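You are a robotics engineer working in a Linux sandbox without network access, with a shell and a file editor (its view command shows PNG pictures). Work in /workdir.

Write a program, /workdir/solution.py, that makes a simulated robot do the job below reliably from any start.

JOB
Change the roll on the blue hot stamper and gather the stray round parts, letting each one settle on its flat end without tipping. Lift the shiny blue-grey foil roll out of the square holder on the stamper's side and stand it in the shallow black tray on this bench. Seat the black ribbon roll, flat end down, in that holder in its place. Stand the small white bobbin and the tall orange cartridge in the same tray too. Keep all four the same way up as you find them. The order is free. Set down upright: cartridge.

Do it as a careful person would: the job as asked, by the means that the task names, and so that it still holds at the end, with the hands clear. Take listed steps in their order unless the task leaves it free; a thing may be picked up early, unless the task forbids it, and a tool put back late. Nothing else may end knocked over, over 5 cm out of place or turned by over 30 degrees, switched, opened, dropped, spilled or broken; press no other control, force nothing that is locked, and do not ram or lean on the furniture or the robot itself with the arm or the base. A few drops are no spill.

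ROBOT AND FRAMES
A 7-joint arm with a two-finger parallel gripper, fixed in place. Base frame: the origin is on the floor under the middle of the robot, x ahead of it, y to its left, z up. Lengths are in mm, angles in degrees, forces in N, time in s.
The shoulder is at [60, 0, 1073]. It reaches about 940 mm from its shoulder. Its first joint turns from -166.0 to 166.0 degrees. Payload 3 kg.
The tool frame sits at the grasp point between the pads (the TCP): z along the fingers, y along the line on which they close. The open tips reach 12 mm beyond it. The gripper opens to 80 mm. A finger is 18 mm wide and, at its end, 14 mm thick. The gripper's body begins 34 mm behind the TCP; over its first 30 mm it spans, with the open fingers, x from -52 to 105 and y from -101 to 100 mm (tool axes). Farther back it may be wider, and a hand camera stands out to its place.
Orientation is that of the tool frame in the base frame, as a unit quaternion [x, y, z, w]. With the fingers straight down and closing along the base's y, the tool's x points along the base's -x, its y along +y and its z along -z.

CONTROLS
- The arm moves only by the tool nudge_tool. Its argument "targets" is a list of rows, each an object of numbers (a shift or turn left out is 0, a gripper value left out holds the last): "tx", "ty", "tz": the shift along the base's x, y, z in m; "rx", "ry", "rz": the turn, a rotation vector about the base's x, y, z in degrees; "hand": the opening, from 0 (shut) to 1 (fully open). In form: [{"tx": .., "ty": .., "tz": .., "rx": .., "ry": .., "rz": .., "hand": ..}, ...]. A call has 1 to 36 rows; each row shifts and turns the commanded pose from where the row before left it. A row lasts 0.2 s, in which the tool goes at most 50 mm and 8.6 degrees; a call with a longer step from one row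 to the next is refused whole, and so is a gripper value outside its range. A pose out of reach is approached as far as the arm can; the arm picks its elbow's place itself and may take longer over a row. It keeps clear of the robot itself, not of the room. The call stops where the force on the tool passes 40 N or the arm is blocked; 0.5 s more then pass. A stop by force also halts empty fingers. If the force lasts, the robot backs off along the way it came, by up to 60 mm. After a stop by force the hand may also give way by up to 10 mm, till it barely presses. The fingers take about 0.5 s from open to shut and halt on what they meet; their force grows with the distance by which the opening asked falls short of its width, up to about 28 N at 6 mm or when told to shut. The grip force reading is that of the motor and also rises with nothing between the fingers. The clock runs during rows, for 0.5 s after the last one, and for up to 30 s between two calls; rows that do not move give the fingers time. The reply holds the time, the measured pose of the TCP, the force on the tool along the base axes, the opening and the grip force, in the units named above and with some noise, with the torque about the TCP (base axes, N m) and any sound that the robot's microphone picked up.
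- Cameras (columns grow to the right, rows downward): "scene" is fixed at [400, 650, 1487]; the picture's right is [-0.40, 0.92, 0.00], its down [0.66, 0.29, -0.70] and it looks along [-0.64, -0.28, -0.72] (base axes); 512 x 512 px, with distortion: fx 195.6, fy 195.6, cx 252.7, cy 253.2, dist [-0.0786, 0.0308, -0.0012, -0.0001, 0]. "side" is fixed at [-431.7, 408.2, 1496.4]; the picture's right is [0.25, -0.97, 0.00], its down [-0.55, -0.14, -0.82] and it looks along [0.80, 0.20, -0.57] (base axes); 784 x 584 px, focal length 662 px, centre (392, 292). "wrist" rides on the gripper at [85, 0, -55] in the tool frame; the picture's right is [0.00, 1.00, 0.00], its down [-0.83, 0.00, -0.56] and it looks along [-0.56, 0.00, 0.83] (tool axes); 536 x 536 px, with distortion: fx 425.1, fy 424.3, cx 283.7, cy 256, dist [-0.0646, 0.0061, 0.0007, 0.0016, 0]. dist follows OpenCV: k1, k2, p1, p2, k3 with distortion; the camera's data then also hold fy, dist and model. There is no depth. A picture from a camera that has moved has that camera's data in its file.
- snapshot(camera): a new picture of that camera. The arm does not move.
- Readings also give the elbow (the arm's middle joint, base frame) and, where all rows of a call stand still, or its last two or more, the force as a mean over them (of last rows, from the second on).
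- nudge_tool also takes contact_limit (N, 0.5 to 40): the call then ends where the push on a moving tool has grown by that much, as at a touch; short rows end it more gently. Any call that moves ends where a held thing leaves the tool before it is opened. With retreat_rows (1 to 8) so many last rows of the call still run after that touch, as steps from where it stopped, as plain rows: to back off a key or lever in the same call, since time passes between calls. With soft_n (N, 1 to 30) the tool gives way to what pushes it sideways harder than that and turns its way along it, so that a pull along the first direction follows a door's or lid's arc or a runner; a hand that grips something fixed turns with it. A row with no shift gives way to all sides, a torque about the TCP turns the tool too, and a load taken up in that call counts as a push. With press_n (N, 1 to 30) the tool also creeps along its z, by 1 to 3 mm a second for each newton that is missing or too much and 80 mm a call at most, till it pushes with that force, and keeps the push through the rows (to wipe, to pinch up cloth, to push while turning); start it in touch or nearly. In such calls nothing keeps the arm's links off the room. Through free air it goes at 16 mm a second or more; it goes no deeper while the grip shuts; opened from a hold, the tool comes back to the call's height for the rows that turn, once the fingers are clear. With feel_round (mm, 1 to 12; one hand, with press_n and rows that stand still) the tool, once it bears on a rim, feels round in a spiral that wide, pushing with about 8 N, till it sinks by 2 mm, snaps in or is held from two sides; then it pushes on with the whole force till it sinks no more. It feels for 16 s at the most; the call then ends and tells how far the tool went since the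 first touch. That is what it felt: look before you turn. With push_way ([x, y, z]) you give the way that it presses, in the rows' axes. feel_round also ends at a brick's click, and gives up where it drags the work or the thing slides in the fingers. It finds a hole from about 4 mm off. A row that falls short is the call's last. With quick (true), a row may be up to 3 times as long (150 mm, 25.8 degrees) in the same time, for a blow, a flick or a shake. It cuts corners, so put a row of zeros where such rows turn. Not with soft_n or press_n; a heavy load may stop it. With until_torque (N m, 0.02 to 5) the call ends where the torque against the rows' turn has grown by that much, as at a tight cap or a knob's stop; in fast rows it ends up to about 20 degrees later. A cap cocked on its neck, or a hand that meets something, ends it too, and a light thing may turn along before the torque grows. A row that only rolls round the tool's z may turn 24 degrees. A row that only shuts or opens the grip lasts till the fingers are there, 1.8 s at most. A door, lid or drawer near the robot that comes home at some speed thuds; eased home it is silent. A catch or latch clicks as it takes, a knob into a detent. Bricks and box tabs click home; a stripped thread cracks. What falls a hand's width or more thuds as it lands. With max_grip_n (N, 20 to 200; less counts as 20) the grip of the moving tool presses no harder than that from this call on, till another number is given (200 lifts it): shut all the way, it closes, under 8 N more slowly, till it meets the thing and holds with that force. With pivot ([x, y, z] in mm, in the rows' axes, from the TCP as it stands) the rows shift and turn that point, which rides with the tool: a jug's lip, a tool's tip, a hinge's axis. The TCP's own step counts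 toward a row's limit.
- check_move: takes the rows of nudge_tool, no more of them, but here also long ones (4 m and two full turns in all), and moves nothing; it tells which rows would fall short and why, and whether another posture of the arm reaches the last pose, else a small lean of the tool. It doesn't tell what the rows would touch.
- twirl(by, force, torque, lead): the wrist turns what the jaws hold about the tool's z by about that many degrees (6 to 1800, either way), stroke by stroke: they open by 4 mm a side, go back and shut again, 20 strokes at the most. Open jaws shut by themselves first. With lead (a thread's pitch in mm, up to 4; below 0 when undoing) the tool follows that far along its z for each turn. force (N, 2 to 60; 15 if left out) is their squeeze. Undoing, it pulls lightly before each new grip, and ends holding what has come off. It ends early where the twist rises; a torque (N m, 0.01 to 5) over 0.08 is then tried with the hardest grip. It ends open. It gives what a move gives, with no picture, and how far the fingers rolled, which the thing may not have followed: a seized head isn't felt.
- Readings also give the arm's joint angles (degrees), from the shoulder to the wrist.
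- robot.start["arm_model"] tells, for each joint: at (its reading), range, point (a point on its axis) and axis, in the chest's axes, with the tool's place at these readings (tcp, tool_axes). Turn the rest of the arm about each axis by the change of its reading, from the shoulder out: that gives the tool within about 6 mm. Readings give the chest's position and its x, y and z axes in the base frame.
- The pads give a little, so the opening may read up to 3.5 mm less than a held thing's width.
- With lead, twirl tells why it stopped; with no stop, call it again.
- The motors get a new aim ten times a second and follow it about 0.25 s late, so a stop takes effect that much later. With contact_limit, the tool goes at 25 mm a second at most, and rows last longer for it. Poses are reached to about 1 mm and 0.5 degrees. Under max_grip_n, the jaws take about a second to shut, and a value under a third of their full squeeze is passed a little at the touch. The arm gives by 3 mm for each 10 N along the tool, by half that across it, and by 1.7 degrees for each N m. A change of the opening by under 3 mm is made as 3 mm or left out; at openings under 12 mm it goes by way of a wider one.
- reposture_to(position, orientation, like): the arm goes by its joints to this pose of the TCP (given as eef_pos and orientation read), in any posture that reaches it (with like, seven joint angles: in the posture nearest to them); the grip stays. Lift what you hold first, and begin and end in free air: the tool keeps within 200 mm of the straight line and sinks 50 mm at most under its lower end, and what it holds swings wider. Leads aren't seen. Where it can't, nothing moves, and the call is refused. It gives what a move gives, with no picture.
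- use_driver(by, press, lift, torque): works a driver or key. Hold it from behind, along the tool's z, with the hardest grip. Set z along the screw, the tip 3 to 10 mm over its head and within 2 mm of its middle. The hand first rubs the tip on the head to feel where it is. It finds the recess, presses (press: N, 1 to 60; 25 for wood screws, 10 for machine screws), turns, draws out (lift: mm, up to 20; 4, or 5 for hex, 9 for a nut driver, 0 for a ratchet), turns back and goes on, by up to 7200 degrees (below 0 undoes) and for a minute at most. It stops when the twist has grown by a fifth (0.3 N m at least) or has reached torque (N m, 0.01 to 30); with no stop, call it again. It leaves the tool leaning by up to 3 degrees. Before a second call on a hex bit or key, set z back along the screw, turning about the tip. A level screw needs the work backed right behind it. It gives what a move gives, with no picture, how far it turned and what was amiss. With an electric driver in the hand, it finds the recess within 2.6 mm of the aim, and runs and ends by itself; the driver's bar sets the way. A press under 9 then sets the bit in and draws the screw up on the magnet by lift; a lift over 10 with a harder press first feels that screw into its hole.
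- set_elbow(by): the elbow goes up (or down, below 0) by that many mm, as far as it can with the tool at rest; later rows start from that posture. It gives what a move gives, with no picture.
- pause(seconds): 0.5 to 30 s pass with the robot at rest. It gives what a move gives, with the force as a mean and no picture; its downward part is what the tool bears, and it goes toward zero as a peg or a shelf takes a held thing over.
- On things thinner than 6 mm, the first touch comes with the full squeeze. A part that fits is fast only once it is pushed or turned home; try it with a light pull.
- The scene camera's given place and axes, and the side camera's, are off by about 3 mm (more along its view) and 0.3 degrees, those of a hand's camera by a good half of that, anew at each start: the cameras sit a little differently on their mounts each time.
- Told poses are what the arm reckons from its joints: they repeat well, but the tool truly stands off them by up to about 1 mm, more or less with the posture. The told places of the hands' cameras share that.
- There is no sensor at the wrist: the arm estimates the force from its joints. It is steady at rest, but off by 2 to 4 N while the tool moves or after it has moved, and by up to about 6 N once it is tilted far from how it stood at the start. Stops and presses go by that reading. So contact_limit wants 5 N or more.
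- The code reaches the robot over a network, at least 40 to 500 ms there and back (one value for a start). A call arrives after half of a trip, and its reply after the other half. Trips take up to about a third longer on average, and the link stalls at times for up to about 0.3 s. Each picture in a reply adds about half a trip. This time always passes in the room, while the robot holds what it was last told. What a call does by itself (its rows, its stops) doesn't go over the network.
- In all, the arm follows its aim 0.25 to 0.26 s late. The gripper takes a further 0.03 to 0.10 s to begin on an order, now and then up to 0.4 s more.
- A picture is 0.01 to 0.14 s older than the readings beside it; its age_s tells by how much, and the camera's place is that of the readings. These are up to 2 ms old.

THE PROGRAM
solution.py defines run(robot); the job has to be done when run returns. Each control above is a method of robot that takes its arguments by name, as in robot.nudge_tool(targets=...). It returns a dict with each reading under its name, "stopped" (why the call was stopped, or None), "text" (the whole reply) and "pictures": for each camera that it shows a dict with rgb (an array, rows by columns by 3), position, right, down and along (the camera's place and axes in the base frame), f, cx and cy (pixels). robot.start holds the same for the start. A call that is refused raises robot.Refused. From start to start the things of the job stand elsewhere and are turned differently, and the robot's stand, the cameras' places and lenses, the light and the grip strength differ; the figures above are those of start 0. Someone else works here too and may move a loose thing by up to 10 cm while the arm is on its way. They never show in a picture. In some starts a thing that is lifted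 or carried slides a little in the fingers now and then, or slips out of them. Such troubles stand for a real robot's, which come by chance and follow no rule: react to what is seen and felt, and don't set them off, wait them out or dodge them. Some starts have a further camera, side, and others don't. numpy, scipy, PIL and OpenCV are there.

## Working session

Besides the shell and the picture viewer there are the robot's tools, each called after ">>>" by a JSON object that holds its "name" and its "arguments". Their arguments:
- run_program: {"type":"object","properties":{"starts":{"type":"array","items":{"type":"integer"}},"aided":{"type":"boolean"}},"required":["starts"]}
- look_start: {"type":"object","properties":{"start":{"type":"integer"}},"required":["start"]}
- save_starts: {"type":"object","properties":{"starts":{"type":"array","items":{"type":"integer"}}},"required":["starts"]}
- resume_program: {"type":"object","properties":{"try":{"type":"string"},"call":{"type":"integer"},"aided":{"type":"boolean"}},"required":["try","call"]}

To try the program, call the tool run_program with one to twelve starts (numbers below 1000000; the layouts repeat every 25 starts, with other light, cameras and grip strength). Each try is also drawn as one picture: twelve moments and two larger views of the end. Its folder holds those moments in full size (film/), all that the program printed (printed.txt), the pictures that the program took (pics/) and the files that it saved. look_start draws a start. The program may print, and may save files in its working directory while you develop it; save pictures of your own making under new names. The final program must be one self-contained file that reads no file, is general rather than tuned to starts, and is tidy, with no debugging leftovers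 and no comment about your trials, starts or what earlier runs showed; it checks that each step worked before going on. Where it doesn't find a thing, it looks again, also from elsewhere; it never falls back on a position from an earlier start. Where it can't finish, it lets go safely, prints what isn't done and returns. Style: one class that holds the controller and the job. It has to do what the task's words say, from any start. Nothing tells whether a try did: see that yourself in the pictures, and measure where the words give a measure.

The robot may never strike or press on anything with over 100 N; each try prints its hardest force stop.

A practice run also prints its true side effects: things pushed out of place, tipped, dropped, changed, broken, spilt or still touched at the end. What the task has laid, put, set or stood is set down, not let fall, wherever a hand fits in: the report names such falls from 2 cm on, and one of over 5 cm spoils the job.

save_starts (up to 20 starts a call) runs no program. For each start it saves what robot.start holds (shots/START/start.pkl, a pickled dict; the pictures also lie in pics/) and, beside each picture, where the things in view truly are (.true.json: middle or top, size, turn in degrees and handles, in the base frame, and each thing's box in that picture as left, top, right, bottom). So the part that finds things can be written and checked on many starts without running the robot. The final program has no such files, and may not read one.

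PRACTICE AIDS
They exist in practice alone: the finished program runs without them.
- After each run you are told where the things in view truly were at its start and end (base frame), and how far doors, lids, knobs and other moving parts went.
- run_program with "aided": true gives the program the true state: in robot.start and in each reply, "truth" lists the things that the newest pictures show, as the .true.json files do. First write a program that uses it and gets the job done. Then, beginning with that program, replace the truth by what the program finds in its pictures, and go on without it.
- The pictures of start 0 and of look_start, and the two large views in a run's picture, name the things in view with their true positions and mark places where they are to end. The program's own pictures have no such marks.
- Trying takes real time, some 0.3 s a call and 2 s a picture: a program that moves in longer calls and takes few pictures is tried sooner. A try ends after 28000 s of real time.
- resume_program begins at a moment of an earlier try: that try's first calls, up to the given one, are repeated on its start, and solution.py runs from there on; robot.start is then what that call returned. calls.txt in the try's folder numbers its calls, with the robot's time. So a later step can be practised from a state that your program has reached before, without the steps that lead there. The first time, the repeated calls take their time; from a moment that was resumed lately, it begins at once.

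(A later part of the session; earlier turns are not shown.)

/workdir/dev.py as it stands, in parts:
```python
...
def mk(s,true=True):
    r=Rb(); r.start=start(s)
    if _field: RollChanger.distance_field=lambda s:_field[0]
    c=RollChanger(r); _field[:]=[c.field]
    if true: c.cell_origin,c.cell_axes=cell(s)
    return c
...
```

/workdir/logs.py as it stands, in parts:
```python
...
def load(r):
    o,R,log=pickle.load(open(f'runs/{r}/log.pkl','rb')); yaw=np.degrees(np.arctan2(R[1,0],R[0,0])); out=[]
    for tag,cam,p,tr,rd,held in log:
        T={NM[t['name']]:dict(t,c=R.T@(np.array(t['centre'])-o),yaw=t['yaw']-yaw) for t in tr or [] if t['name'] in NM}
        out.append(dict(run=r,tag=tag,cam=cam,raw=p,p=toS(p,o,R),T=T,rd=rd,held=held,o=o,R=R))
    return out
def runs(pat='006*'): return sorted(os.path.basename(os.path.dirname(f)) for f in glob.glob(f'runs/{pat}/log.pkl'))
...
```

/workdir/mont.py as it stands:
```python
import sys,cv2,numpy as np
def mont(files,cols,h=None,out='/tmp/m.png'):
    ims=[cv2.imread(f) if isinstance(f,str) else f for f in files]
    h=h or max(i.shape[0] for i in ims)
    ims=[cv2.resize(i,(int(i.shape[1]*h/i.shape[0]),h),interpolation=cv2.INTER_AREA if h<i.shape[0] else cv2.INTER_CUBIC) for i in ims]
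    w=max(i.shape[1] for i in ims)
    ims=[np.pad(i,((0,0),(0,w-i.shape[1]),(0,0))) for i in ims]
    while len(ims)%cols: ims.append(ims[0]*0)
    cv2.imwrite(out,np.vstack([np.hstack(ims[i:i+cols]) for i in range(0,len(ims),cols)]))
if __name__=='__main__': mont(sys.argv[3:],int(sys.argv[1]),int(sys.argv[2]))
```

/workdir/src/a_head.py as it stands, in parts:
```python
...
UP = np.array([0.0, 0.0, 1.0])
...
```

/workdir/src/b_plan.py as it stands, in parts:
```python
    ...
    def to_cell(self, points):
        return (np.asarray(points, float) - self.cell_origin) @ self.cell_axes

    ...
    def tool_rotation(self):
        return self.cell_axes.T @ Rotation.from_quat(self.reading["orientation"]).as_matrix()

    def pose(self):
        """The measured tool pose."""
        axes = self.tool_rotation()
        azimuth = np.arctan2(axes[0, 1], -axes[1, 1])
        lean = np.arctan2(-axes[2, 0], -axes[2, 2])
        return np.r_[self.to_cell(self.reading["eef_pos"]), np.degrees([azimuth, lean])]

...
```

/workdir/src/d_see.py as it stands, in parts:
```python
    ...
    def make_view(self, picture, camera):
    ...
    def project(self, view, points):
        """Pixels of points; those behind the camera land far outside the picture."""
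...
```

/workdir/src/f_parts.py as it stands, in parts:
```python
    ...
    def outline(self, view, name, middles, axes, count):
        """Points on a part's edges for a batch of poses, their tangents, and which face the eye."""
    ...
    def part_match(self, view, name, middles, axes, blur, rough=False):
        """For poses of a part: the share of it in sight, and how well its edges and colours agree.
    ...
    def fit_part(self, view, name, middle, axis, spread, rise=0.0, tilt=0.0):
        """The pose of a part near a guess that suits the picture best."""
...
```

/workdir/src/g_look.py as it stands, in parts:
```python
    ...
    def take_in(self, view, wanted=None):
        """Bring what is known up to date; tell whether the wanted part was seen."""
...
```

```bash
cd /workdir; cat src/f_parts.py; cat dev.py logs.py; ls runs; ls runs/007*
```

```text
    # ------------------------------------------------------------------ finding the parts

    @staticmethod
    def behind_drums(eye, points, drums):
        """Which points the cylinders round the z axis hide from the eye."""
        ray = eye - points + 1e-6
        flat = ray[..., 0] ** 2 + ray[..., 1] ** 2
        nearest = -(ray[..., 0] * points[..., 0] + ray[..., 1] * points[..., 1]) / flat
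        miss = points[..., 0] ** 2 + points[..., 1] ** 2 - nearest ** 2 * flat
        hidden = np.zeros(flat.shape, bool)
        for radius, low, high in drums:
            chord = np.sqrt(np.maximum((radius - 0.3) ** 2 - miss, 0) / flat)
            ends = [(level - points[..., 2]) / ray[..., 2] for level in (low + 0.3, high - 0.3)]
            enter = np.maximum(np.maximum(nearest - chord, np.minimum(*ends)), 0)
            hidden |= enter < np.minimum(nearest + chord, np.maximum(*ends))
        return hidden

    @staticmethod
    def part_frames(axes):
        """Rotation matrices whose rows are two directions across each axis, and the axis."""
        side = np.cross(axes, (0.6, 0.48, 0.64))
        side /= np.linalg.norm(side, axis=-1, keepdims=True)
        return np.stack([side, np.cross(axes, side), axes], -2)

    @staticmethod
    def circles(rings, count):
        """Points and unit tangents on circles (radius, level) round the z axis."""
        angles = np.arange(count) * 2 * np.pi / count
        spokes = np.stack([np.cos(angles), np.sin(angles), 0 * angles], -1)
        points = np.reshape([radius * spokes + level * UP for radius, level in rings], (-1, 3))
        return points, np.tile(np.cross(UP, spokes), (len(rings), 1))

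    def outline(self, view, name, middles, axes, count):
        """Points on a part's edges for a batch of poses, their tangents, and which face the eye."""
        part, frames = PARTS[name], self.part_frames(axes)
        eye = np.einsum("nij,nj->ni", frames, self.to_cell(view.eye) - middles)[:, None]
        rings = [(radius, level) for radius, *levels in part.drums for level in levels]
        rings += [(radius, end * part.height / 2) for radius in part.core for end in (-1, 1)]
        rims, rim_tangents = self.circles(rings, count)
        flanks = np.array([(radius, level, side) for radius, low, high in part.drums for side in (-1, 1)
                           for level in np.arange(low + 4, high, 100 / count)])
        graze = np.arccos(np.minimum(flanks[:, 0] / np.hypot(eye[..., 0], eye[..., 1]), 1))
        angles = np.arctan2(eye[..., 1], eye[..., 0]) + flanks[:, 2] * graze
        sides = np.stack([flanks[:, 0] * np.cos(angles), flanks[:, 0] * np.sin(angles),
                          flanks[:, 1] + 0 * angles], -1)
        points = np.concatenate([np.broadcast_to(rims, (len(middles), *rims.shape)), sides], 1)
        tangents = np.vstack([rim_tangents, np.tile(UP, (len(flanks), 1))])
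        weights = 1.0 * ~self.behind_drums(eye, points, part.drums)
        weights[:, len(rims):] *= np.hypot(eye[..., 0], eye[..., 1]) / np.linalg.norm(eye, axis=-1)
        return middles[:, None] + points @ frames, tangents @ frames, weights

    def colour_spots(self, view, name, middles, axes):
        """For each colour of a part, the points that show it and which of them face the eye."""
        part, frames = PARTS[name], self.part_frames(axes)
        if part.colour:
            rings = [(0.8 * radius, (low + high + end * 0.7 * (high - low)) / 2)
                     for radius, low, high in part.drums for end in (-1, 1)]
            points = middles[:, None] + self.circles(rings, 6)[0] @ frames
            yield part.colour, points, np.ones(points.shape[:2])
        if part.core:
            sight = self.to_cell(view.eye) - middles
            rise = (sight * axes).sum(-1, keepdims=True)
            ends = middles + np.sign(rise) * part.height / 2 * axes
            points = ends[:, None] + self.circles([(np.mean(part.core), 0)], 12)[0] @ frames
            facing = abs(rise) - part.height / 2 > 0.25 * np.linalg.norm(sight, axis=-1, keepdims=True)
            yield "tan", points, np.ones(points.shape[:2]) * facing

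    def part_match(self, view, name, middles, axes, blur, rough=False):
        """For poses of a part: the share of it in sight, and how well its edges and colours agree.

        Unless rough, the poses lie close together and the first tells what is in sight.
        """
        def in_sight(points):
            return 1.0 if rough else self.in_sight(view, points[0], name)

        points, tangents, facing = self.outline(view, name, middles, axes, 10 if rough else 24)
        weights = facing * in_sight(points)
        edges = (self.edge_match(view, points, tangents, blur) * weights).sum(1) / (weights.sum(1) + 1)
        colours = []
        for colour, points, spots in self.colour_spots(view, name, middles, axes):
            spots = spots * in_sight(points)
            found = self.lookup(view.colours[colour], self.project(view, points))
            colours.append(((found * spots).sum(1) + 0.7) / (spots.sum(1) + 1))
        return weights.sum(1) / (facing.sum(1) + 1e-6), edges, np.mean(colours, 0)

    def fit_part(self, view, name, middle, axis, spread, rise=0.0, tilt=0.0):
        """The pose of a part near a guess that suits the picture best."""
        across = self.part_frames(axis)[:2]
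        ranges = np.array([spread, spread, rise, tilt, tilt])
        free = np.eye(5)[ranges > 0]

        def poses(trials):
            trials = trials @ free
            axes = axis + np.radians(trials[:, 3:]) @ across
            return middle + trials[:, :3], axes / np.linalg.norm(axes, axis=1, keepdims=True)

        def score(trials, blur):
            _, edges, colour = self.part_match(view, name, *poses(trials), blur)
            return edges + 0.5 * colour - 0.02 * ((trials / (free @ ranges)) ** 2).sum(1)

        best = poses(self.climb(score, np.zeros(len(free)), free @ ranges, spread / 3)[None])
        return Sighting(*(value[0] for value in (*best, *self.part_match(view, name, *best, 0.8))))

    def floor_under(self, points):
        """Height of the bench or the tray's floor at these points."""
        inside = self.tray is not None and (np.abs(self.to_tray(points)) < TRAY_HALF).all(-1)
        return np.where(inside, TRAY_FLOOR, BENCH_Z) + 0 * points[..., 0]

    def resting_poses(self, view, name, lying):
        """Poses on the bench in which the part could stand or lie, where no bare bench is seen."""
        part, step = PARTS[name], 8 if lying else 5
        middles = np.array(np.meshgrid(np.arange(*BENCH[:2], step), np.arange(*BENCH[2:4], step), 0.0))
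        middles = middles.reshape(3, -1).T
        middles[:, 2] = self.floor_under(middles) + (part.radius if lying else part.height / 2)
        shown = middles + (0 if lying else part.height / 2) * UP
        pixels = self.project(view, shown[None])
        keep = self.in_picture(view, shown[None])[0] & (self.room_distance(middles, name) > 8)
        if part.colour and not part.core:
            keep &= self.lookup(view.colours[part.colour], pixels)[0] > 0.1
        elif not lying:
            keep &= self.lookup(view.colours["green"], pixels)[0] < 0.9
        middles = middles[keep][self.in_sight(view, shown[keep], name)]
        angles = np.arange(0, 360 if name == "cartridge" else 180, 15.0)
        axes = turn_z(angles)[..., 0] if lying else UP[None]
        return np.repeat(middles, len(axes), 0), np.tile(axes, (len(middles), 1))

    def scan_part(self, view, name, lying=False):
        """The best matches for a part anywhere in the picture."""
        middles, axes = self.resting_poses(view, name, lying)
        if not len(middles):
            return []
        scores = []
        for i in range(0, len(middles), 4000):
            _, edges, colour = self.part_match(view, name, middles[i:i + 4000], axes[i:i + 4000], 3, True)
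            scores.extend(edges + colour)
        scores, sightings = np.array(scores), []
        while len(sightings) < 4 and scores.max() > 0.5:
            i = scores.argmax()
            scores[(np.linalg.norm(middles - middles[i], axis=1) < 15) & (axes @ axes[i] > 0.8)] = 0
            sightings.append(self.fit_part(view, name, middles[i], axes[i], 6, 4, 12 * lying))
        return sightings

    # ------------------------------------------------------------------ finding the tray

    @staticmethod
    def tray_ring(inset, level):
        corners = np.array([(1, 1), (-1, 1), (-1, -1), (1, -1), (1, 1)]) * (TRAY_HALF - inset)
        corners = np.c_[corners, np.full(5, level)]
        return list(zip(corners, corners[1:]))

    @staticmethod
    def on_tray(trays, points):
        """Points of the tray's frame in the cell frame, for a batch of trays."""
        return points @ turn_z(-trays[:, 2]) + (trays * (1, 1, 0))[:, None]

    def tray_darkness(self, view, trays):
        """How much blacker the picture is just inside these trays than just outside them."""
        inside, outside = (
            self.lookup(view.colours["black"], self.project(view, self.on_tray(trays, points))).mean(1)
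            for points, _ in (self.dashes(self.tray_ring(inset, 755), 5) for inset in (7, -15)))
        return inside - 0.7 * outside

    def fit_tray(self, view, tray, spread):
        """The tray near a guess, the shares of its two pairs of walls in sight, and their match."""
        eye = self.to_cell(view.eye)
        local_eye = np.r_[(eye[:2] - tray[:2]) @ turn_z(tray[2])[:2, :2], eye[2]]
        segments = [(rim if (rim[0] + rim[1])[:2] @ (local_eye - rim[0])[:2] < 0 else foot)
                    for rim, foot in zip(self.tray_ring(0, TRAY_TOP), self.tray_ring(0, BENCH_Z))]
        points, tangents = self.dashes(segments, 16)
        shown = self.in_sight(view, self.on_tray(tray[None], points)[0], "tray")
        shares = [2 * (shown & (abs(tangents[:, i]) > 0.5)).mean() for i in (0, 1)]
        if not shown.any():
            return tray, shares, 0.0

        def match(trials, blur):
            return self.edge_match(view, self.on_tray(trials, points[shown]),
                                   tangents[shown] @ turn_z(-trials[:, 2]), blur).mean(1)

        def score(trials, blur):
            inner = self.on_tray(trials, points[shown] * (0.96, 0.96, 1))
            outer = self.on_tray(trials, points[shown] * (1.04, 1.04, 1))
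            contrast = np.subtract(*(self.lookup(view.colours["black"], self.project(view, ring)).mean(1)
                                     for ring in (inner, outer)))
            return match(trials, blur) + contrast - 0.02 * (((trials - tray) / spread) ** 2).sum(1)

        best = self.climb(score, tray, (spread, spread, spread / 1.5), spread / 3)
        return best, shares, (score(best[None], 1.2)[0]) / 2

    def scan_tray(self, view):
        """The best match for the tray anywhere in the picture, or None."""
        grid = np.array(np.meshgrid(np.arange(*BENCH[:2], 12), np.arange(*BENCH[2:4], 12), 755.0))
        grid = grid.reshape(3, -1).T
        to_base = np.min([box_distance(grid - (x, y, 0), MACHINE[0]) for x, y in MACHINE_PLACES], 0)
        grid = grid[(to_base > 55) & (self.lookup(view.colours["green"], self.project(view, grid[None]))[0] < 0.9)]
        trays = np.array([(x, y, heading) for x, y, _ in grid for heading in range(0, 180, 10)], float)
        scores = np.concatenate([self.tray_darkness(view, batch) for batch in np.array_split(trays, 10)])
        best = trays[scores.argmax()]
        if scores.max() < 0.2:
            return None
        fits = [self.fit_tray(view, self.fit_tray(view, best + (0, 0, turn), 14)[0], 4) for turn in (0, 90)]
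        return max(fits, key=lambda fit: fit[2])
import sys,time
from logs import *
PARTSRC=sorted(glob.glob('src/[a-z]_*.py'))
exec(compile(''.join(open(f).read() for f in PARTSRC),'sol','exec'))
np.set_printoptions(suppress=True,precision=1,linewidth=170)
class Rb: pass
_field=[]
def mk(s,true=True):
    r=Rb(); r.start=start(s)
    if _field: RollChanger.distance_field=lambda s:_field[0]
    c=RollChanger(r); _field[:]=[c.field]
    if true: c.cell_origin,c.cell_axes=cell(s)
    return c
def edgeim(v,rgb):
    m=np.clip(np.linalg.norm(v.edges[0],axis=-1),0,1)[...,None]
    return (rgb[...,::-1]*0.35*(1-m)+255*m).astype('u1')
COL=dict(green=(0,160,0),blue=(255,0,0),tan=(90,130,170),orange=(0,140,255),white=(255,255,255),black=(0,0,0))
def colim(v):
    im=np.full(v.edges[0].shape[:2]+(3,),(150,0,150),'u1')
    for k in ('black','green','blue','white','tan','orange'): im[v.colours[k]>.5]=COL[k]
    return im
def calib(c):
    c.reading=c.robot.start; c.camera_shift,c.camera_turn=np.zeros(3),np.eye(3)
    return c.calibrate(c.make_view(c.robot.start['pictures']['wrist'],'wrist'))
def runviews(r,tags=None):
    s=int(r.split('start')[1]); c=mk(s); calib(c)
    for e in load(r):
        if e['cam']=='wrist' and (tags is None or e['tag'].split()[0] in tags):
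            c.reading=e['rd']; c.held=e['held']; yield c,c.make_view(e['raw'],'wrist'),e
def startviews(ss):
    for s in ss:
        c=mk(s); calib(c); yield c,c.make_view(c.robot.start['pictures']['wrist'],'wrist'),None
from util import *
from mont import mont
NM={'foil roll':'foil roll','ribbon roll':'ribbon roll','bobbin':'bobbin','glue cartridge':'cartridge','tray':'tray'}
def load(r):
    o,R,log=pickle.load(open(f'runs/{r}/log.pkl','rb')); yaw=np.degrees(np.arctan2(R[1,0],R[0,0])); out=[]
    for tag,cam,p,tr,rd,held in log:
        T={NM[t['name']]:dict(t,c=R.T@(np.array(t['centre'])-o),yaw=t['yaw']-yaw) for t in tr or [] if t['name'] in NM}
        out.append(dict(run=r,tag=tag,cam=cam,raw=p,p=toS(p,o,R),T=T,rd=rd,held=held,o=o,R=R))
    return out
def runs(pat='006*'): return sorted(os.path.basename(os.path.dirname(f)) for f in glob.glob(f'runs/{pat}/log.pkl'))
def show(es,cols,h):
    ims=[]
    for e in es:
        im=np.ascontiguousarray(e['p']['rgb'][...,::-1]); cv2.putText(im,e['run'][4:]+' '+e['tag'],(4,20),0,.7,(0,255,255),2); ims.append(im)
    mont(ims,cols,h)
003_start5
004_start5
005_start0
006_start1
006_start2
006_start20
006_start24
006_start3
006_start4
006_start6
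006_start7
007_start3
007_start5
007_start8
runs/007_start3:
calls.txt
dbg.txt
film
film.png
log.pkl
pics
printed.txt
solution.py
states.pkl

runs/007_start5:
calls.txt
dbg.txt
film
film.png
log.pkl
pics
printed.txt
solution.py
states.pkl

runs/007_start8:
calls.txt
dbg.txt
film
film.png
log.pkl
pics
printed.txt
solution.py
states.pkl
```

```bash
cd /workdir; cut -c1-170 runs/007_start3/dbg.txt | head -120; cat runs/007_start3/printed.txt | tail -20
```

```text
13.2 pic0 find_cell [ 153.1 -117.2 1170.3   45.   -34.3] F[0.0, -0.5, -0.2] w80.1 
19.3 pic1 find_cell [  44.2  -43.1 1162.2  135.1  -42. ] F[-1.1, -0.5, 1.2] w80.1 
    False unsure ['bobbin', 'ribbon roll', 'tray']  foi=0.1 tra=? rib=? bob=? car=0.6 
    False unsure []  foi=0.1 tra=1.8 rib=0.7 bob=1.5 car=1.0 
    False unsure []  foi=0.1 tra=1.8 rib=2.3 bob=1.9 car=1.0 
plan plan_fetch ('foil roll', 'tray') 1.0
38.9 pic2 close_in [  49.1  -16.7 1056.4  -19.7   39.8] F[-1.2, -0.9, 0.7] w80.1 
    True unsure []  foi=2.0 tra=1.8 rib=2.3 bob=1.9 car=1.0 
41.8 pic3 close_in [  21.3   -7.5 1022.5  -20.1   40.4] F[-0.1, -1.4, 3.4] w80.1 
    True unsure []  foi=1.5 tra=1.8 rib=2.3 bob=1.9 car=1.0 
43.7 pic4 close_in [   6.6   -1.1 1002.9  -20.1   40.1] F[0.1, -0.6, 1.1] w80.1 
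    True unsure []  foi=1.3 tra=1.8 rib=2.3 bob=1.9 car=1.0 
45.1 pic5 close_in [ -1.3   1.  994.3 -20.1  39.6] F[-0.8, -0.6, -0.2] w80.1 
    True unsure []  foi=2.0 tra=1.8 rib=2.3 bob=1.9 car=1.0 
48.5 pic6 fetch [  -1.4    1.5 1014.9  -19.9   39.8] F[0.1, -1.2, -1.5] w55.9 
    False unsure []  foi=2.6 tra=1.8 rib=2.3 bob=1.9 car=1.0 
plan plan_carry ('foil roll', 'tray') 1.0
59.4 pic7 let_down [ 121.6 -181.4  808.6   39.9   39.7] F[0.0, 1.7, -0.4] w55.9 
    False unsure []  foi=2.8 tra=1.8 rib=2.3 bob=1.9 car=1.0 
61.1 pic8 let_down [ 121.9 -181.1  796.3   39.8   39.6] F[-1.5, 0.4, 0.6] w55.9 
    False unsure []  foi=2.4 tra=1.8 rib=2.3 bob=1.9 car=1.0 
66.5 stop [ 121.4 -180.8  778.5   39.8   39.5] F[-1.3, -0.7, 2.4] w55.9 stopped in row 22: the force on the tool changed by as much as was ask
66.5 pic9 let_down [ 121.4 -180.8  778.5   39.8   39.5] F[-1.3, -0.7, 2.4] w55.9 stopped in row 22: the force on the tool changed by as much as was ask
    False unsure []  foi=2.8 tra=1.8 rib=2.3 bob=1.9 car=1.0 
71.6 pic10 deliver [ 154.1 -155.5  844.7   39.9   39.5] F[-0.9, 0.9, 0.0] w67.9 
    True unsure []  foi=2.3 tra=2.9 rib=2.3 bob=1.9 car=1.0 
78.1 pic11 survey [ 161.5 -123.1 1170.1   59.9  -34.1] F[-1.3, -0.7, -0.3] w79.8 
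    False unsure []  foi=1.4 tra=1.7 rib=0.4 bob=0.7 car=0.7 
plan plan_fetch ('ribbon roll', 'holder') 1.0
90.8 pic12 close_in [ 436.5 -302.4  835.3  -50.1   40. ] F[0.2, -0.6, 1.2] w75.9 
    True unsure []  foi=1.4 tra=1.7 rib=1.6 bob=0.7 car=0.7 
93.8 pic13 close_in [ 417.2 -280.5  802.2  -50.    40.1] F[1.8, -1.1, 2.5] w75.9 
    True unsure []  foi=1.4 tra=1.7 rib=1.7 bob=0.7 car=0.7 
95.8 pic14 close_in [ 407.7 -267.3  783.7  -50.1   40. ] F[0.8, -3.4, 1.1] w75.9 
    True unsure []  foi=1.4 tra=1.7 rib=1.5 bob=0.7 car=0.7 
97.2 pic15 close_in [ 402.6 -261.9  774.9  -50.1   40. ] F[0.1, -1.5, 1.2] w75.9 
    True unsure []  foi=1.4 tra=1.7 rib=1.3 bob=0.7 car=0.7 
100.6 pic16 fetch [ 402.8 -262.8  794.4  -50.2   40.1] F[-0.2, -1.2, -0.3] w53.8 
    False unsure []  foi=1.4 tra=1.7 rib=1.8 bob=0.7 car=0.7 
plan plan_carry ('ribbon roll', 'holder') 1.0
115.2 pic17 let_down [  -1.8    0.6 1025.4  -25.    39.9] F[1.0, -2.2, 0.5] w53.8 
    False unsure []  foi=1.4 tra=1.7 rib=1.5 bob=0.7 car=0.7 
117.2 pic18 let_down [  -1.2    1.8 1013.2  -25.1   39.4] F[0.3, -1.4, 0.1] w53.8 
    False unsure []  foi=1.4 tra=1.7 rib=1.9 bob=0.7 car=0.7 
122.7 stop [ -1.3   1.9 996.  -25.   39.6] F[-1.0, -0.8, 1.8] w53.8 stopped in row 23: the force on the tool changed by as much as was ask
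122.7 pic19 let_down [ -1.3   1.9 996.  -25.   39.6] F[-1.0, -0.8, 1.8] w53.8 stopped in row 23: the force on the tool changed by as much as was ask
    False unsure []  foi=1.4 tra=1.7 rib=1.3 bob=0.7 car=0.7 
127.8 pic20 deliver [  35.9  -15.5 1060.2  -25.    39.6] F[0.0, -0.1, -0.1] w65.8 
    True unsure []  foi=1.4 tra=1.7 rib=0.4 bob=0.7 car=0.7 
136.9 pic21 survey [ 146.5 -108.9 1169.9   30.   -33.9] F[1.2, -0.5, -1.2] w79.8 
    False unsure []  foi=1.7 tra=2.2 rib=0.4 bob=0.8 car=1.3 
plan plan_fetch ('bobbin', 'tray') 1.0
144.7 pic22 close_in [ 270.6 -144.   843.7   -9.9  -19.9] F[0.2, 1.3, 2.0] w60.8 
    True unsure []  foi=1.7 tra=2.2 rib=0.4 bob=1.3 car=1.3 
147.3 pic23 close_in [ 284.6 -144.7  802.7   -9.9  -19.9] F[-2.1, 0.1, 0.9] w60.8 
    True unsure []  foi=1.7 tra=2.2 rib=0.4 bob=1.1 car=1.3 
149.2 pic24 close_in [ 293.4 -146.4  780.7   -9.9  -19.9] F[-1.6, -0.3, 0.8] w60.8 
    True unsure []  foi=1.7 tra=2.2 rib=0.4 bob=1.1 car=1.3 
150.7 pic25 close_in [ 297.7 -147.5  769.   -10.4  -20.2] F[-0.3, -0.6, 1.1] w60.8 
    True unsure []  foi=1.7 tra=2.2 rib=0.4 bob=1.0 car=1.3 
153.8 pic26 fetch [ 297.1 -147.5  789.2   -9.9  -20.3] F[-0.9, -0.8, -1.7] w39.0 
    False unsure []  foi=1.7 tra=2.2 rib=0.4 bob=1.3 car=1.3 
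plan plan_carry ('bobbin', 'tray') 1.0
159.4 stop [ 225.2 -214.3  845.8   26.8  -20.2] F[1.5, 0.3, 1.1] w0.0 stopped in row 8: the held thing left the tool; the commanded pose is 
Setback: the bobbin slipped out of the fingers.
165.4 pic27 survey [ 153.4 -116.4 1169.    44.8  -33.8] F[0.1, -1.9, -2.4] w80.1 
    False unsure []  foi=2.1 tra=2.1 rib=351.1 bob=0.9/t180 car=1.3 
Setback: no way to the ribbon roll.
172.1 pic28 survey [ 160.8 -123.4 1169.9   60.2  -34.1] F[0.3, -3.3, 1.4] w80.1 
    False unsure []  foi=1.8 tra=2.2 rib=351.9 bob=0.7/t180 car=1.2 
Setback: no way to the ribbon roll.
174.9 pic29 survey [ 160.9 -123.3 1169.9   60.1  -34.1] F[0.3, -3.3, 1.4] w80.1 
    False unsure []  foi=1.8 tra=1.7 rib=352.6 bob=0.9/t180 car=1.1 
plan plan_fetch ('cartridge', 'tray') 1.0
185.2 pic30 close_in [112.   31.6 881.8 -30.1  49.8] F[1.6, -0.8, 0.6] w59.0 
    True unsure []  foi=1.8 tra=1.7 rib=352.6 bob=0.9/t180 car=2.9 
Setback: the way to the cartridge is too tight.
194.3 pic31 survey [ 153.1 -116.9 1170.8   44.8  -33.9] F[0.1, -0.4, 0.7] w80.1 
    False unsure []  foi=2.2 tra=2.5 rib=352.5 bob=1.3/t180 car=1.5 
plan plan_fetch ('cartridge', 'tray') 1.0
204.5 pic32 close_in [105.9  23.2 880.6 -40.   49.7] F[-1.5, -0.6, 1.3] w59.0 
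    True unsure []  foi=2.2 tra=2.5 rib=352.5 bob=1.3/t180 car=1.6 
207.2 pic33 close_in [ 80.3  46.2 852.8 -40.1  50. ] F[-0.7, -2.3, 0.7] w59.0 
    True unsure []  foi=2.2 tra=2.5 rib=352.5 bob=1.3/t180 car=1.4 
209.0 pic34 close_in [ 67.   59.1 838.7 -40.   50.1] F[-0.9, -1.0, 3.1] w59.0 
    True unsure []  foi=2.2 tra=2.5 rib=352.5 bob=1.3/t180 car=0.9 
210.7 pic35 close_in [ 59.4  64.2 829.  -39.9  50.1] F[-0.9, -2.3, 2.0] w59.0 
    True unsure []  foi=2.2 tra=2.5 rib=352.5 bob=1.3/t180 car=0.9 
214.2 pic36 fetch [ 59.1  64.8 849.6 -40.   50.1] F[0.6, -0.3, -1.0] w37.7 
    False unsure []  foi=2.2 tra=2.5 rib=352.5 bob=1.3/t180 car=2.6 HOLD CHANGED [-2.4  0.  -0.5] 2.9
plan plan_carry ('cartridge', 'tray') 1.0
225.4 pic37 let_down [ 197.  -267.   860.7    0.1   53.2] F[-0.6, -0.1, 1.7] w37.7 
    False unsure []  foi=2.2 tra=2.5 rib=352.5 bob=1.3/t180 car=1.0/t3 HOLD CHANGED [ 1.8  0.  -0.2] -2.8
227.4 pic38 let_down [ 193.8 -268.3  850.4   -0.1   50.3] F[-0.8, -0.4, 0.6] w37.7 
    False unsure []  foi=2.2 tra=2.5 rib=352.5 bob=1.3/t180 car=2.0 HOLD CHANGED [-0.2  0.   1.8] -2.6
232.6 stop [ 193.7 -268.1  833.    -0.1   47.8] F[-0.3, -1.8, 1.7] w37.7 stopped in row 21: the force on the tool changed by as much as was ask
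232.6 pic39 let_down [ 193.7 -268.1  833.    -0.1   47.8] F[-0.3, -1.8, 1.7] w37.7 stopped in row 21: the force on the tool changed by as much as was ask
    False unsure []  foi=2.2 tra=2.5 rib=352.5 bob=1.3/t180 car=1.4/t2 HOLD CHANGED [ 0.3  0.  -1.5] 2.5
237.9 pic40 deliver [ 241.5 -268.5  892.1   -0.1   47.8] F[-1.1, 0.2, 0.6] w48.6 
    True unsure []  foi=2.2 tra=2.5 rib=352.5 bob=1.3/t180 car=1.3 
246.0 pic41 survey [ 161.1 -123.  1169.5   59.6  -33.8] F[0.5, -1.6, 0.7] w79.8 
    False unsure []  foi=1.5 tra=1.4 rib=352.6 bob=0.8/t180 car=0.6 
Setback: no way to the ribbon roll.
249.0 pic42 survey [ 161.4 -123.1 1170.5   60.   -33.9] F[0.9, -1.2, -0.3] w79.8 
    False unsure []  foi=1.2 tra=1.2 rib=352.0 bob=0.8/t180 car=0.5 
Setback: no way to the ribbon roll.
251.9 pic43 survey [ 160.2 -122.9 1169.3   60.   -34.4] F[0.5, -1.2, -0.8] w79.8 
    False unsure []  foi=1.4 tra=1.2 rib=352.3 bob=0.9/t180 car=0.3 
Setback: no way to the ribbon roll.
254.7 pic44 survey [ 161.  -122.4 1170.2   60.   -33.9] F[0.6, -0.3, -0.6] w79.8 
    False unsure []  foi=1.6 tra=2.0 rib=352.5 bob=0.7/t180 car=0.3 
Setback: no way to the ribbon roll.
257.6 pic45 survey [ 161.4 -122.8 1169.7   60.2  -33.9] F[-0.1, -1.0, 1.3] w79.8 
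    False unsure []  foi=1.7 tra=1.9 rib=351.2 bob=0.7/t180 car=0.5 
Setback: no way to the ribbon roll.
260.5 pic46 survey [ 161.  -123.  1169.6   60.1  -33.8] F[-0.2, -0.4, 1.2] w79.8 
    False unsure []  foi=1.5 tra=1.6 rib=351.2 bob=0.6/t180 car=0.6 
263.2 pic47 survey [ 161.2 -123.  1169.9   60.   -33.9] F[-0.7, -1.2, -0.1] w79.8 
    False unsure []  foi=1.4 tra=1.6 rib=351.4 bob=0.5/t180 car=0.5 
Not done: the ribbon roll does not stand in the holder.
```

```bash
cd /workdir; cat > replay.py <<'E'
from dev import *
def state(r,i):
    s=int(r.split('start')[1]); c=mk(s,False); st=pickle.load(open(f'runs/{r}/states.pkl','rb'))[i]; e=load(r)[i]
    for k,v in st.items(): setattr(c,k,v)
    c.reading=e['rd']; return c,c.make_view(e['raw'],e['cam']),e
def draw(c,v,e,items,scale=1.5):
    im=cv2.resize(np.ascontiguousarray(e['raw']['rgb'][...,::-1]),None,fx=scale,fy=scale,interpolation=cv2.INTER_CUBIC)
    for name,m,a,col in items:
        p,_,w=c.outline(v,name,m[None],a[None],24)
        for (x,y),k in zip(c.project(v,p)[0],w[0]):
            if k>0: cv2.circle(im,(int((x+.5)*scale),int((y+.5)*scale)),1,col,-1)
    return im
E
cat > t1.py <<'E'
from replay import *
c,v,e=state('007_start3',27)
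print(c.parts,c.unsure)
for n in c.parts:
    m,a=c.parts[n]; print(n,[x.round(2) for x in c.part_match(v,n,m[None],a[None],1)], c.fit_part(v,n,m,a,7,4,0))
c.take_in(v); print(c.parts)
cv2.imwrite('/tmp/m.png',draw(c,v,e,[(n,*p,(0,0,255)) for n,p in c.parts.items()]))
E
OMP_NUM_THREADS=1 python3 t1.py
```

```text
{'foil roll': (array([ 121.3, -179.5,  767. ]), array([0., 0., 1.])), 'cartridge': (array([ 59.6,  61.8, 796. ]), array([0., 0., 1.])), 'bobbin': (array([ 225.2, -214.3,  763. ]), array([0., 0., 1.])), 'ribbon roll': (array([ -0.5,   1.6, 983. ]), array([0., 0., 1.]))} {'foil roll', 'tray', 'cartridge', 'bobbin', 'ribbon roll'}
foil roll [array([1.]), array([0.4]), array([0.8])] Sighting(middle=array([ 119.2, -179.3,  767. ]), axis=array([0., 0., 1.]), share=np.float64(0.9999999884847446), edges=np.float64(0.642185045844402), colour=np.float64(0.9769230769230769))
cartridge [array([1.]), array([0.6]), array([0.9])] Sighting(middle=array([ 59.2,  62. , 798.3]), axis=array([0., 0., 1.]), share=np.float64(0.9999999847200906), edges=np.float64(0.6833433794969913), colour=np.float64(0.9079999999999999))
bobbin [array([0.9]), array([-0.1]), array([0.2])] Sighting(middle=array([ 217.7, -215.7,  762.9]), axis=array([0., 0., 1.]), share=np.float64(0.999999983870968), edges=np.float64(-0.011678871824534283), colour=np.float64(0.3314189189189189))
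ribbon roll [array([0.1]), array([0.3]), array([0.8])] Sighting(middle=array([ -1.6,   1.1, 981.4]), axis=array([0., 0., 1.]), share=np.float64(0.11816146826981125), edges=np.float64(0.3627970736328752), colour=np.float64(0.8125))
{'foil roll': (array([ 119.1, -179.3,  767. ]), array([0., 0., 1.])), 'cartridge': (array([ 59. ,  62.1, 796. ]), array([0., 0., 1.])), 'bobbin': (array([ 195.4, -199.3,  763. ]), array([0., 0., 1.])), 'ribbon roll': (array([ 218.3, -172.4,  775.5]), array([ 0.2,  1. , -0.1]))}
```

View /tmp/m.png

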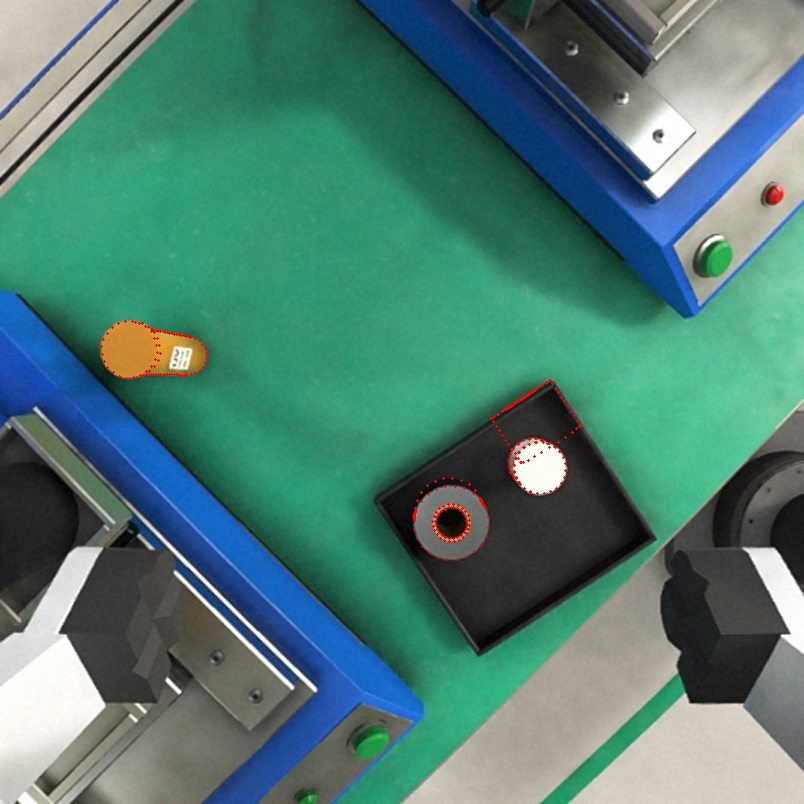

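```bash
cd /workdir; for s in 5 8; do echo == $s; grep -nE "unsure \['|Setback|plan |MOVED|HOLD|cell err|Done|Not " runs/007_start$s/dbg.txt | cut -c1-190 | head -32; done; cat runs/007_start3/calls.txt | sed -n 60,72p | cut -c1-200
```

```text
== 5
3:    False unsure ['ribbon roll', 'tray']  foi=0.9 tra=? rib=? bob=3.4 car=2.5 
6:plan plan_fetch ('foil roll', 'tray') 1.0
16:    False unsure []  foi=1.5 tra=0.9 rib=1.2 bob=1.7 car=2.2 HOLD CHANGED [ 0.4 -0.   0.7] 3.1
17:plan plan_carry ('foil roll', 'tray') 1.0
24:    False unsure []  foi=0.3/t3 tra=0.9 rib=1.2 bob=1.7 car=2.2 HOLD CHANGED [-0.8  0.  -0.7] -4.3
29:plan plan_fetch ('ribbon roll', 'holder') 1.0
40:plan plan_carry ('ribbon roll', 'holder') 1.0
42:    False unsure []  foi=0.9 tra=0.8 rib=2.0 bob=1.9 car=2.1 HOLD CHANGED [2.  0.  2.3] 3.1
52:plan plan_fetch ('bobbin', 'tray') 1.0
56:   TRUTH MOVED bobbin [220.   1. 759.] [259. -49. 759.] 0
58:Setback: the bobbin has moved.
61:plan plan_fetch ('bobbin', 'tray') 1.0
72:plan plan_carry ('bobbin', 'tray') 1.0
84:plan plan_fetch ('cartridge', 'tray') 1.0
95:plan plan_carry ('cartridge', 'tray') 1.0
109:Setback: no way to the ribbon roll.
112:Setback: no way to the ribbon roll.
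115:Setback: no way to the ribbon roll.
118:Setback: no way to the ribbon roll.
121:Setback: no way to the ribbon roll.
124:Setback: no way to the ribbon roll.
127:Setback: no way to the ribbon roll.
132:Not done: the ribbon roll does not stand in the holder.
133:cell err [1.12404231 0.80985246 0.        ] [0.7348609  0.03337559 0.        ] holder [0.21683254 0.19173379]
== 8
3:    False unsure ['ribbon roll', 'tray']  foi=1.0 tra=? rib=? bob=1.2 car=1.7 
4:    False unsure ['ribbon roll']  foi=1.0 tra=1.3 rib=? bob=0.8 car=0.9 
5:    False unsure ['ribbon roll']  foi=1.0 tra=1.3 rib=? bob=0.8 car=0.9 
7:    False unsure ['ribbon roll']  foi=1.7 tra=2.1 rib=? bob=1.7 car=1.9 
10:plan plan_fetch ('foil roll', 'tray') 1.0
21:plan plan_carry ('foil roll', 'tray') 1.0
23:    False unsure []  foi=0.4 tra=2.1 rib=2.3 bob=1.0 car=1.9 HOLD CHANGED [0.4 0.  0.1] -2.6
33:plan plan_fetch ('ribbon roll', 'holder') 1.0
44:plan plan_carry ('ribbon roll', 'holder') 1.0
51:    False unsure []  foi=1.2 tra=1.8 rib=1.2 bob=0.8 car=1.4 HOLD CHANGED [2.  0.  3.3] 4.6
56:plan plan_fetch ('bobbin', 'tray') 1.0
67:plan plan_carry ('bobbin', 'tray') 1.0
79:plan plan_fetch ('cartridge', 'tray') 1.0
90:plan plan_carry ('cartridge', 'tray') 1.0
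104:plan plan_fetch ('ribbon roll', 'holder') 0.3
113:Setback: the fingers missed the ribbon roll.
116:plan plan_fetch ('ribbon roll', 'holder') 1.0
121:Setback: the ribbon roll has moved.
124:plan plan_fetch ('ribbon roll', 'holder') 1.0
129:Setback: the ribbon roll has moved.
132:plan plan_fetch ('ribbon roll', 'holder') 1.0
137:Setback: the ribbon roll has moved.
140:plan plan_fetch ('ribbon roll', 'holder') 1.0
145:Setback: the ribbon roll has moved.
148:plan plan_fetch ('ribbon roll', 'holder') 1.0
153:Setback: the ribbon roll has moved.
156:Setback: no way to the ribbon roll.
161:Not done: the ribbon roll does not stand in the holder.
162:cell err [ 0.84006638 -0.02266897  0.        ] [ 0.50583376 -0.68974247  0.        ] holder [ 0.21924518 -1.19752185]
60 136.9 s nudge_tool
61 137.0 s snapshot
62 140.1 s nudge_tool
63 144.7 s nudge_tool
64 144.7 s snapshot
65 147.3 s nudge_tool
66 147.4 s snapshot
67 149.2 s nudge_tool
68 149.3 s snapshot
69 150.7 s nudge_tool
70 150.8 s snapshot
71 152.0 s nudge_tool
72 153.8 s nudge_tool
```

```bash
cd /workdir; cat > t2.py <<'E'
from replay import *
out=[]
for r in runs('007*'):
    L=load(r); S=pickle.load(open(f'runs/{r}/states.pkl','rb'))
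    for i,e in enumerate(L):
        if not e['held'] or e['held'] not in e['T']: continue
        c,v,e=state(r,i); n=e['held']; t=e['T'][n]
        if t.get('tilt',0)>1: continue
        m=c.to_cell(t['centre']); a=UP
        c.parts[n]=(m,a)
        s0=c.fit_part(v,n,m,a,2.5,2.5,0); s1=c.fit_part(v,n,m,a,5,9,10)
        R=c.tool_rotation(); 
        res=[]
        for tilt,dz in((8,0),(-8,0),(0,6),(12,4)):
            p=c.pose()[:3]; Q=Rotation.from_rotvec(R[:,1]*tilt,degrees=True).as_matrix()
            m2=p+Q@(m-p)+dz*UP; a2=Q@a
            f0=c.fit_part(v,n,m2,a2,2.5,2.5,0); f1=c.fit_part(v,n,m2,a2,6,9,14)
            res.append('%.2f>%.2f(%.0f,%.0f)'%(f0.edges,f1.edges,np.degrees(np.arccos(f1.axis[2])),np.linalg.norm(f1.middle-m)))
        print(r[4:],i,n[:3],'sh%.2f'%s0.share,'%.2f %.2f'%(s0.edges,s1.edges),'d0',((s0.middle-m)@R).round(1),'d1',((s1.middle-m)@R).round(1),'t%.1f'%np.degrees(np.arccos(s1.axis[2])),*res)
E
OMP_NUM_THREADS=1 python3 t2.py
```

```text
start3 6 foi sh1.00 0.80 0.80 d0 [-1.6 -0.1 -0.3] d1 [-1.7 -0.1 -0.4] t0.5 0.56>0.80(1,2) 0.56>0.80(1,2) 0.80>0.80(1,2) -0.03>0.80(1,2)
start3 7 foi sh1.00 0.74 0.74 d0 [-1.8 -0.9 -0.1] d1 [-1.8 -0.9 -0.1] t0.1 0.63>0.68(16,8) 0.52>0.74(0,2) 0.50>0.74(0,2) 0.02>0.74(0,2)
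start3 8 foi sh1.00 0.59 0.60 d0 [-1.5 -0.9 -0.5] d1 [-1.4 -0.8 -0.2] t1.1 0.51>0.60(2,2) 0.39>0.58(17,11) 0.50>0.49(14,8) 0.14>0.60(1,2)
start3 9 foi sh0.57 0.69 0.69 d0 [-1.2 -1.3 -0.5] d1 [-0.8 -1.4 -0.4] t0.9 0.64>0.69(1,2) 0.49>0.69(1,2) 0.48>0.55(13,8) 0.48>0.52(14,2)
start3 16 rib sh1.00 0.79 0.79 d0 [-1.7 -0.3  0.4] d1 [-1.9 -0.2  0.3] t0.9 0.52>0.62(16,7) 0.62>0.61(16,8) 0.42>0.79(1,2) 0.06>0.63(16,5)
start3 17 rib sh1.00 0.68 0.69 d0 [-1.7  0.3  0. ] d1 [-1.6  0.3  0.1] t0.3 0.57>0.73(16,6) 0.55>0.69(0,2) 0.41>0.69(0,2) 0.06>0.73(17,5)
start3 18 rib sh1.00 0.67 0.68 d0 [-2.3 -0.9 -0.9] d1 [-2.3 -0.9 -0.8] t0.4 0.53>0.59(17,5) 0.48>0.68(0,3) 0.49>0.68(0,3) 0.37>0.63(17,5)
start3 19 rib sh0.65 0.62 0.63 d0 [-0.9  0.  -1. ] d1 [-1.1 -0.  -1. ] t0.4 0.44>0.63(0,1) 0.36>0.49(9,5) 0.38>0.85(10,8) 0.66>0.85(10,8)
start3 26 bob sh0.95 0.97 0.97 d0 [ 0.  -0.3 -1.5] d1 [-0.  -0.3 -1.6] t0.3 0.56>0.97(0,2) 0.68>0.97(0,2) 0.97>0.97(0,2) 0.48>0.97(0,2)
start3 36 car sh0.76 0.80 0.92 d0 [-1.4 -1.1 -0.4] d1 [-1.8 -0.4 -0.5] t1.8 0.63>0.93(2,2) 0.59>0.93(1,2) 0.81>0.93(1,2) 0.50>0.92(1,2)
start3 38 car sh0.76 0.75 0.77 d0 [-1.  -0.8 -0.5] d1 [-2.1 -0.8  0.5] t2.9 0.52>0.84(1,2) 0.49>0.79(3,2) 0.79>0.79(3,2) 0.46>0.85(1,2)
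start5 6 foi sh0.89 0.87 0.84 d0 [ 0.3 -0.2  0.5] d1 [-0.   0.1  0. ] t2.1 0.72>0.88(1,1) 0.77>0.76(11,3) 0.81>0.86(1,0) 0.88>0.85(4,1)
start5 16 rib sh0.87 0.89 0.89 d0 [-1.3 -0.3 -0.7] d1 [-0.6 -1.1 -0.4] t3.2 0.78>0.89(3,1) 0.80>0.90(2,1) 0.84>0.90(1,2) 0.87>0.87(4,1)
start5 17 rib sh0.89 0.86 0.86 d0 [ 0.2 -0.6  1.1] d1 [-0.1 -0.2  0.7] t2.0 0.68>0.84(4,2) 0.75>0.86(3,1) 0.77>0.86(2,1) 0.77>0.87(2,1)
start5 29 bob sh0.95 0.94 0.96 d0 [-0.1  0.7 -0.6] d1 [ 0.   0.7 -0.7] t0.6 0.60>0.96(1,1) 0.55>0.79(22,11) 0.94>0.96(1,1) 0.47>0.96(1,1)
start5 30 bob sh0.95 0.99 0.99 d0 [-0.7  1.  -0.5] d1 [-0.7  1.  -0.5] t0.3 0.59>0.99(0,1) 0.69>0.99(0,1) 0.99>0.99(0,1) 0.40>0.99(0,1)
start5 31 bob sh0.97 0.98 0.99 d0 [-0.6  0.7 -0.5] d1 [-0.7  0.6 -0.4] t0.5 0.59>0.99(1,1) 0.67>0.99(1,1) 0.92>0.99(0,1) 0.44>0.99(1,1)
start5 32 bob sh0.97 1.02 1.02 d0 [-1.   0.8 -0.7] d1 [-0.9  0.8 -0.7] t0.0 0.64>1.02(0,1) 0.67>1.02(0,1) 0.99>1.02(0,1) 0.43>1.02(0,1)
start5 39 car sh0.86 0.85 0.84 d0 [-1.  -0.1 -0.1] d1 [-0.7 -0.1 -0.5] t0.3 0.39>0.84(0,1) 0.44>0.71(1,3) 0.72>0.69(0,5) 0.33>0.82(0,1)
start5 40 car sh0.88 0.81 0.83 d0 [ 0.4  1.1 -0.1] d1 [ 0.5  1.  -0. ] t0.5 0.42>0.73(1,2) 0.42>0.70(1,4) 0.70>0.73(1,3) 0.32>0.81(0,2)
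start5 41 car sh0.88 0.81 0.82 d0 [0.4 1.4 0.6] d1 [0.4 1.3 0.6] t0.1 0.33>0.82(0,2) 0.40>0.71(1,4) 0.73>0.71(1,4) 0.33>0.78(0,2)
start5 42 car sh0.88 0.84 0.84 d0 [0.3 1.3 0.3] d1 [0.3 1.3 0.2] t0.2 0.44>0.84(0,1) 0.42>0.73(1,4) 0.73>0.75(1,3) 0.27>0.82(0,2)
start8 8 foi sh0.90 0.93 0.92 d0 [-0.7 -1.1 -0.2] d1 [-0.8 -0.9 -0.3] t0.9 0.85>0.93(1,2) 0.84>0.92(1,2) 0.75>0.93(1,1) 0.75>0.93(2,1)
start8 9 foi sh0.92 1.00 0.98 d0 [ 0.8 -0.5  0.5] d1 [ 0.1 -0.6 -0.4] t3.7 0.87>0.95(6,3) 0.89>1.00(2,1) 0.96>1.00(1,1) 0.77>0.84(11,4)
start8 18 rib sh0.92 0.96 0.96 d0 [-0.2 -1.2 -0.3] d1 [-0.3 -1.3 -0.6] t1.1 0.81>0.96(1,2) 0.84>0.96(1,1) 0.93>0.96(1,1) 0.72>0.78(10,2)
start8 19 rib sh0.92 0.83 0.83 d0 [-0.4 -0.7  0.3] d1 [-0.  -1.   0.7] t2.1 0.76>0.83(0,1) 0.77>0.83(4,2) 0.78>0.83(2,1) 0.70>0.74(9,3)
start8 20 rib sh0.92 0.88 0.88 d0 [-0.5 -1.1  0.8] d1 [-0.6 -1.1  0.7] t0.7 0.75>0.86(3,1) 0.78>0.80(7,3) 0.77>0.88(1,1) 0.69>0.76(8,3)
start8 21 rib sh0.92 0.87 0.87 d0 [-0.4 -1.   0. ] d1 [-0.5 -1.2 -0. ] t0.6 0.77>0.87(1,1) 0.79>0.80(7,3) 0.82>0.86(1,1) 0.73>0.77(8,2)
start8 28 bob sh0.93 0.90 0.90 d0 [ 0.6 -0.4 -0.5] d1 [ 0.6 -0.4 -0.5] t0.3 0.63>0.90(0,1) 0.70>0.90(0,1) 0.90>0.90(0,1) 0.51>0.90(0,1)
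start8 29 bob sh0.93 0.76 0.77 d0 [ 1.2  0.1 -0.4] d1 [ 1.3  0.2 -0.4] t0.9 0.53>0.77(1,1) 0.57>0.75(5,1) 0.76>0.77(1,1) 0.41>0.77(1,1)
start8 30 bob sh0.93 0.78 0.81 d0 [ 1.6 -0.2 -0. ] d1 [ 1.5 -0.1  0.1] t0.8 0.55>0.80(1,1) 0.66>0.80(3,1) 0.78>0.83(2,1) 0.45>0.81(1,1)
start8 31 bob sh0.93 0.81 0.83 d0 [ 1.6 -0.3 -0.1] d1 [ 1.5 -0.2 -0.1] t1.0 0.57>0.83(1,2) 0.65>0.83(1,2) 0.80>0.83(1,2) 0.47>0.83(1,2)
start8 38 car sh0.88 0.78 0.81 d0 [ 1.1 -0.3  0.5] d1 [ 1.1 -0.2  0.2] t0.7 0.38>0.71(2,3) 0.48>0.81(1,1) 0.64>0.81(1,1) 0.27>0.81(1,1)
start8 39 car sh0.88 0.80 0.83 d0 [ 1.4 -0.3  0.6] d1 [ 1.4 -0.1  0.4] t0.5 0.39>0.73(1,3) 0.47>0.82(0,1) 0.65>0.82(0,2) 0.25>0.73(1,3)
start8 40 car sh0.88 0.80 0.82 d0 [1.3 0.3 0.6] d1 [1.3 0.3 0.3] t0.7 0.36>0.72(2,3) 0.50>0.79(1,2) 0.66>0.72(2,3) 0.25>0.81(0,1)
start8 41 car sh0.88 0.81 0.83 d0 [1.7 0.1 0.6] d1 [1.5 0.2 0.3] t0.6 0.39>0.74(2,3) 0.51>0.74(2,3) 0.66>0.74(2,3) 0.26>0.83(1,1)
```

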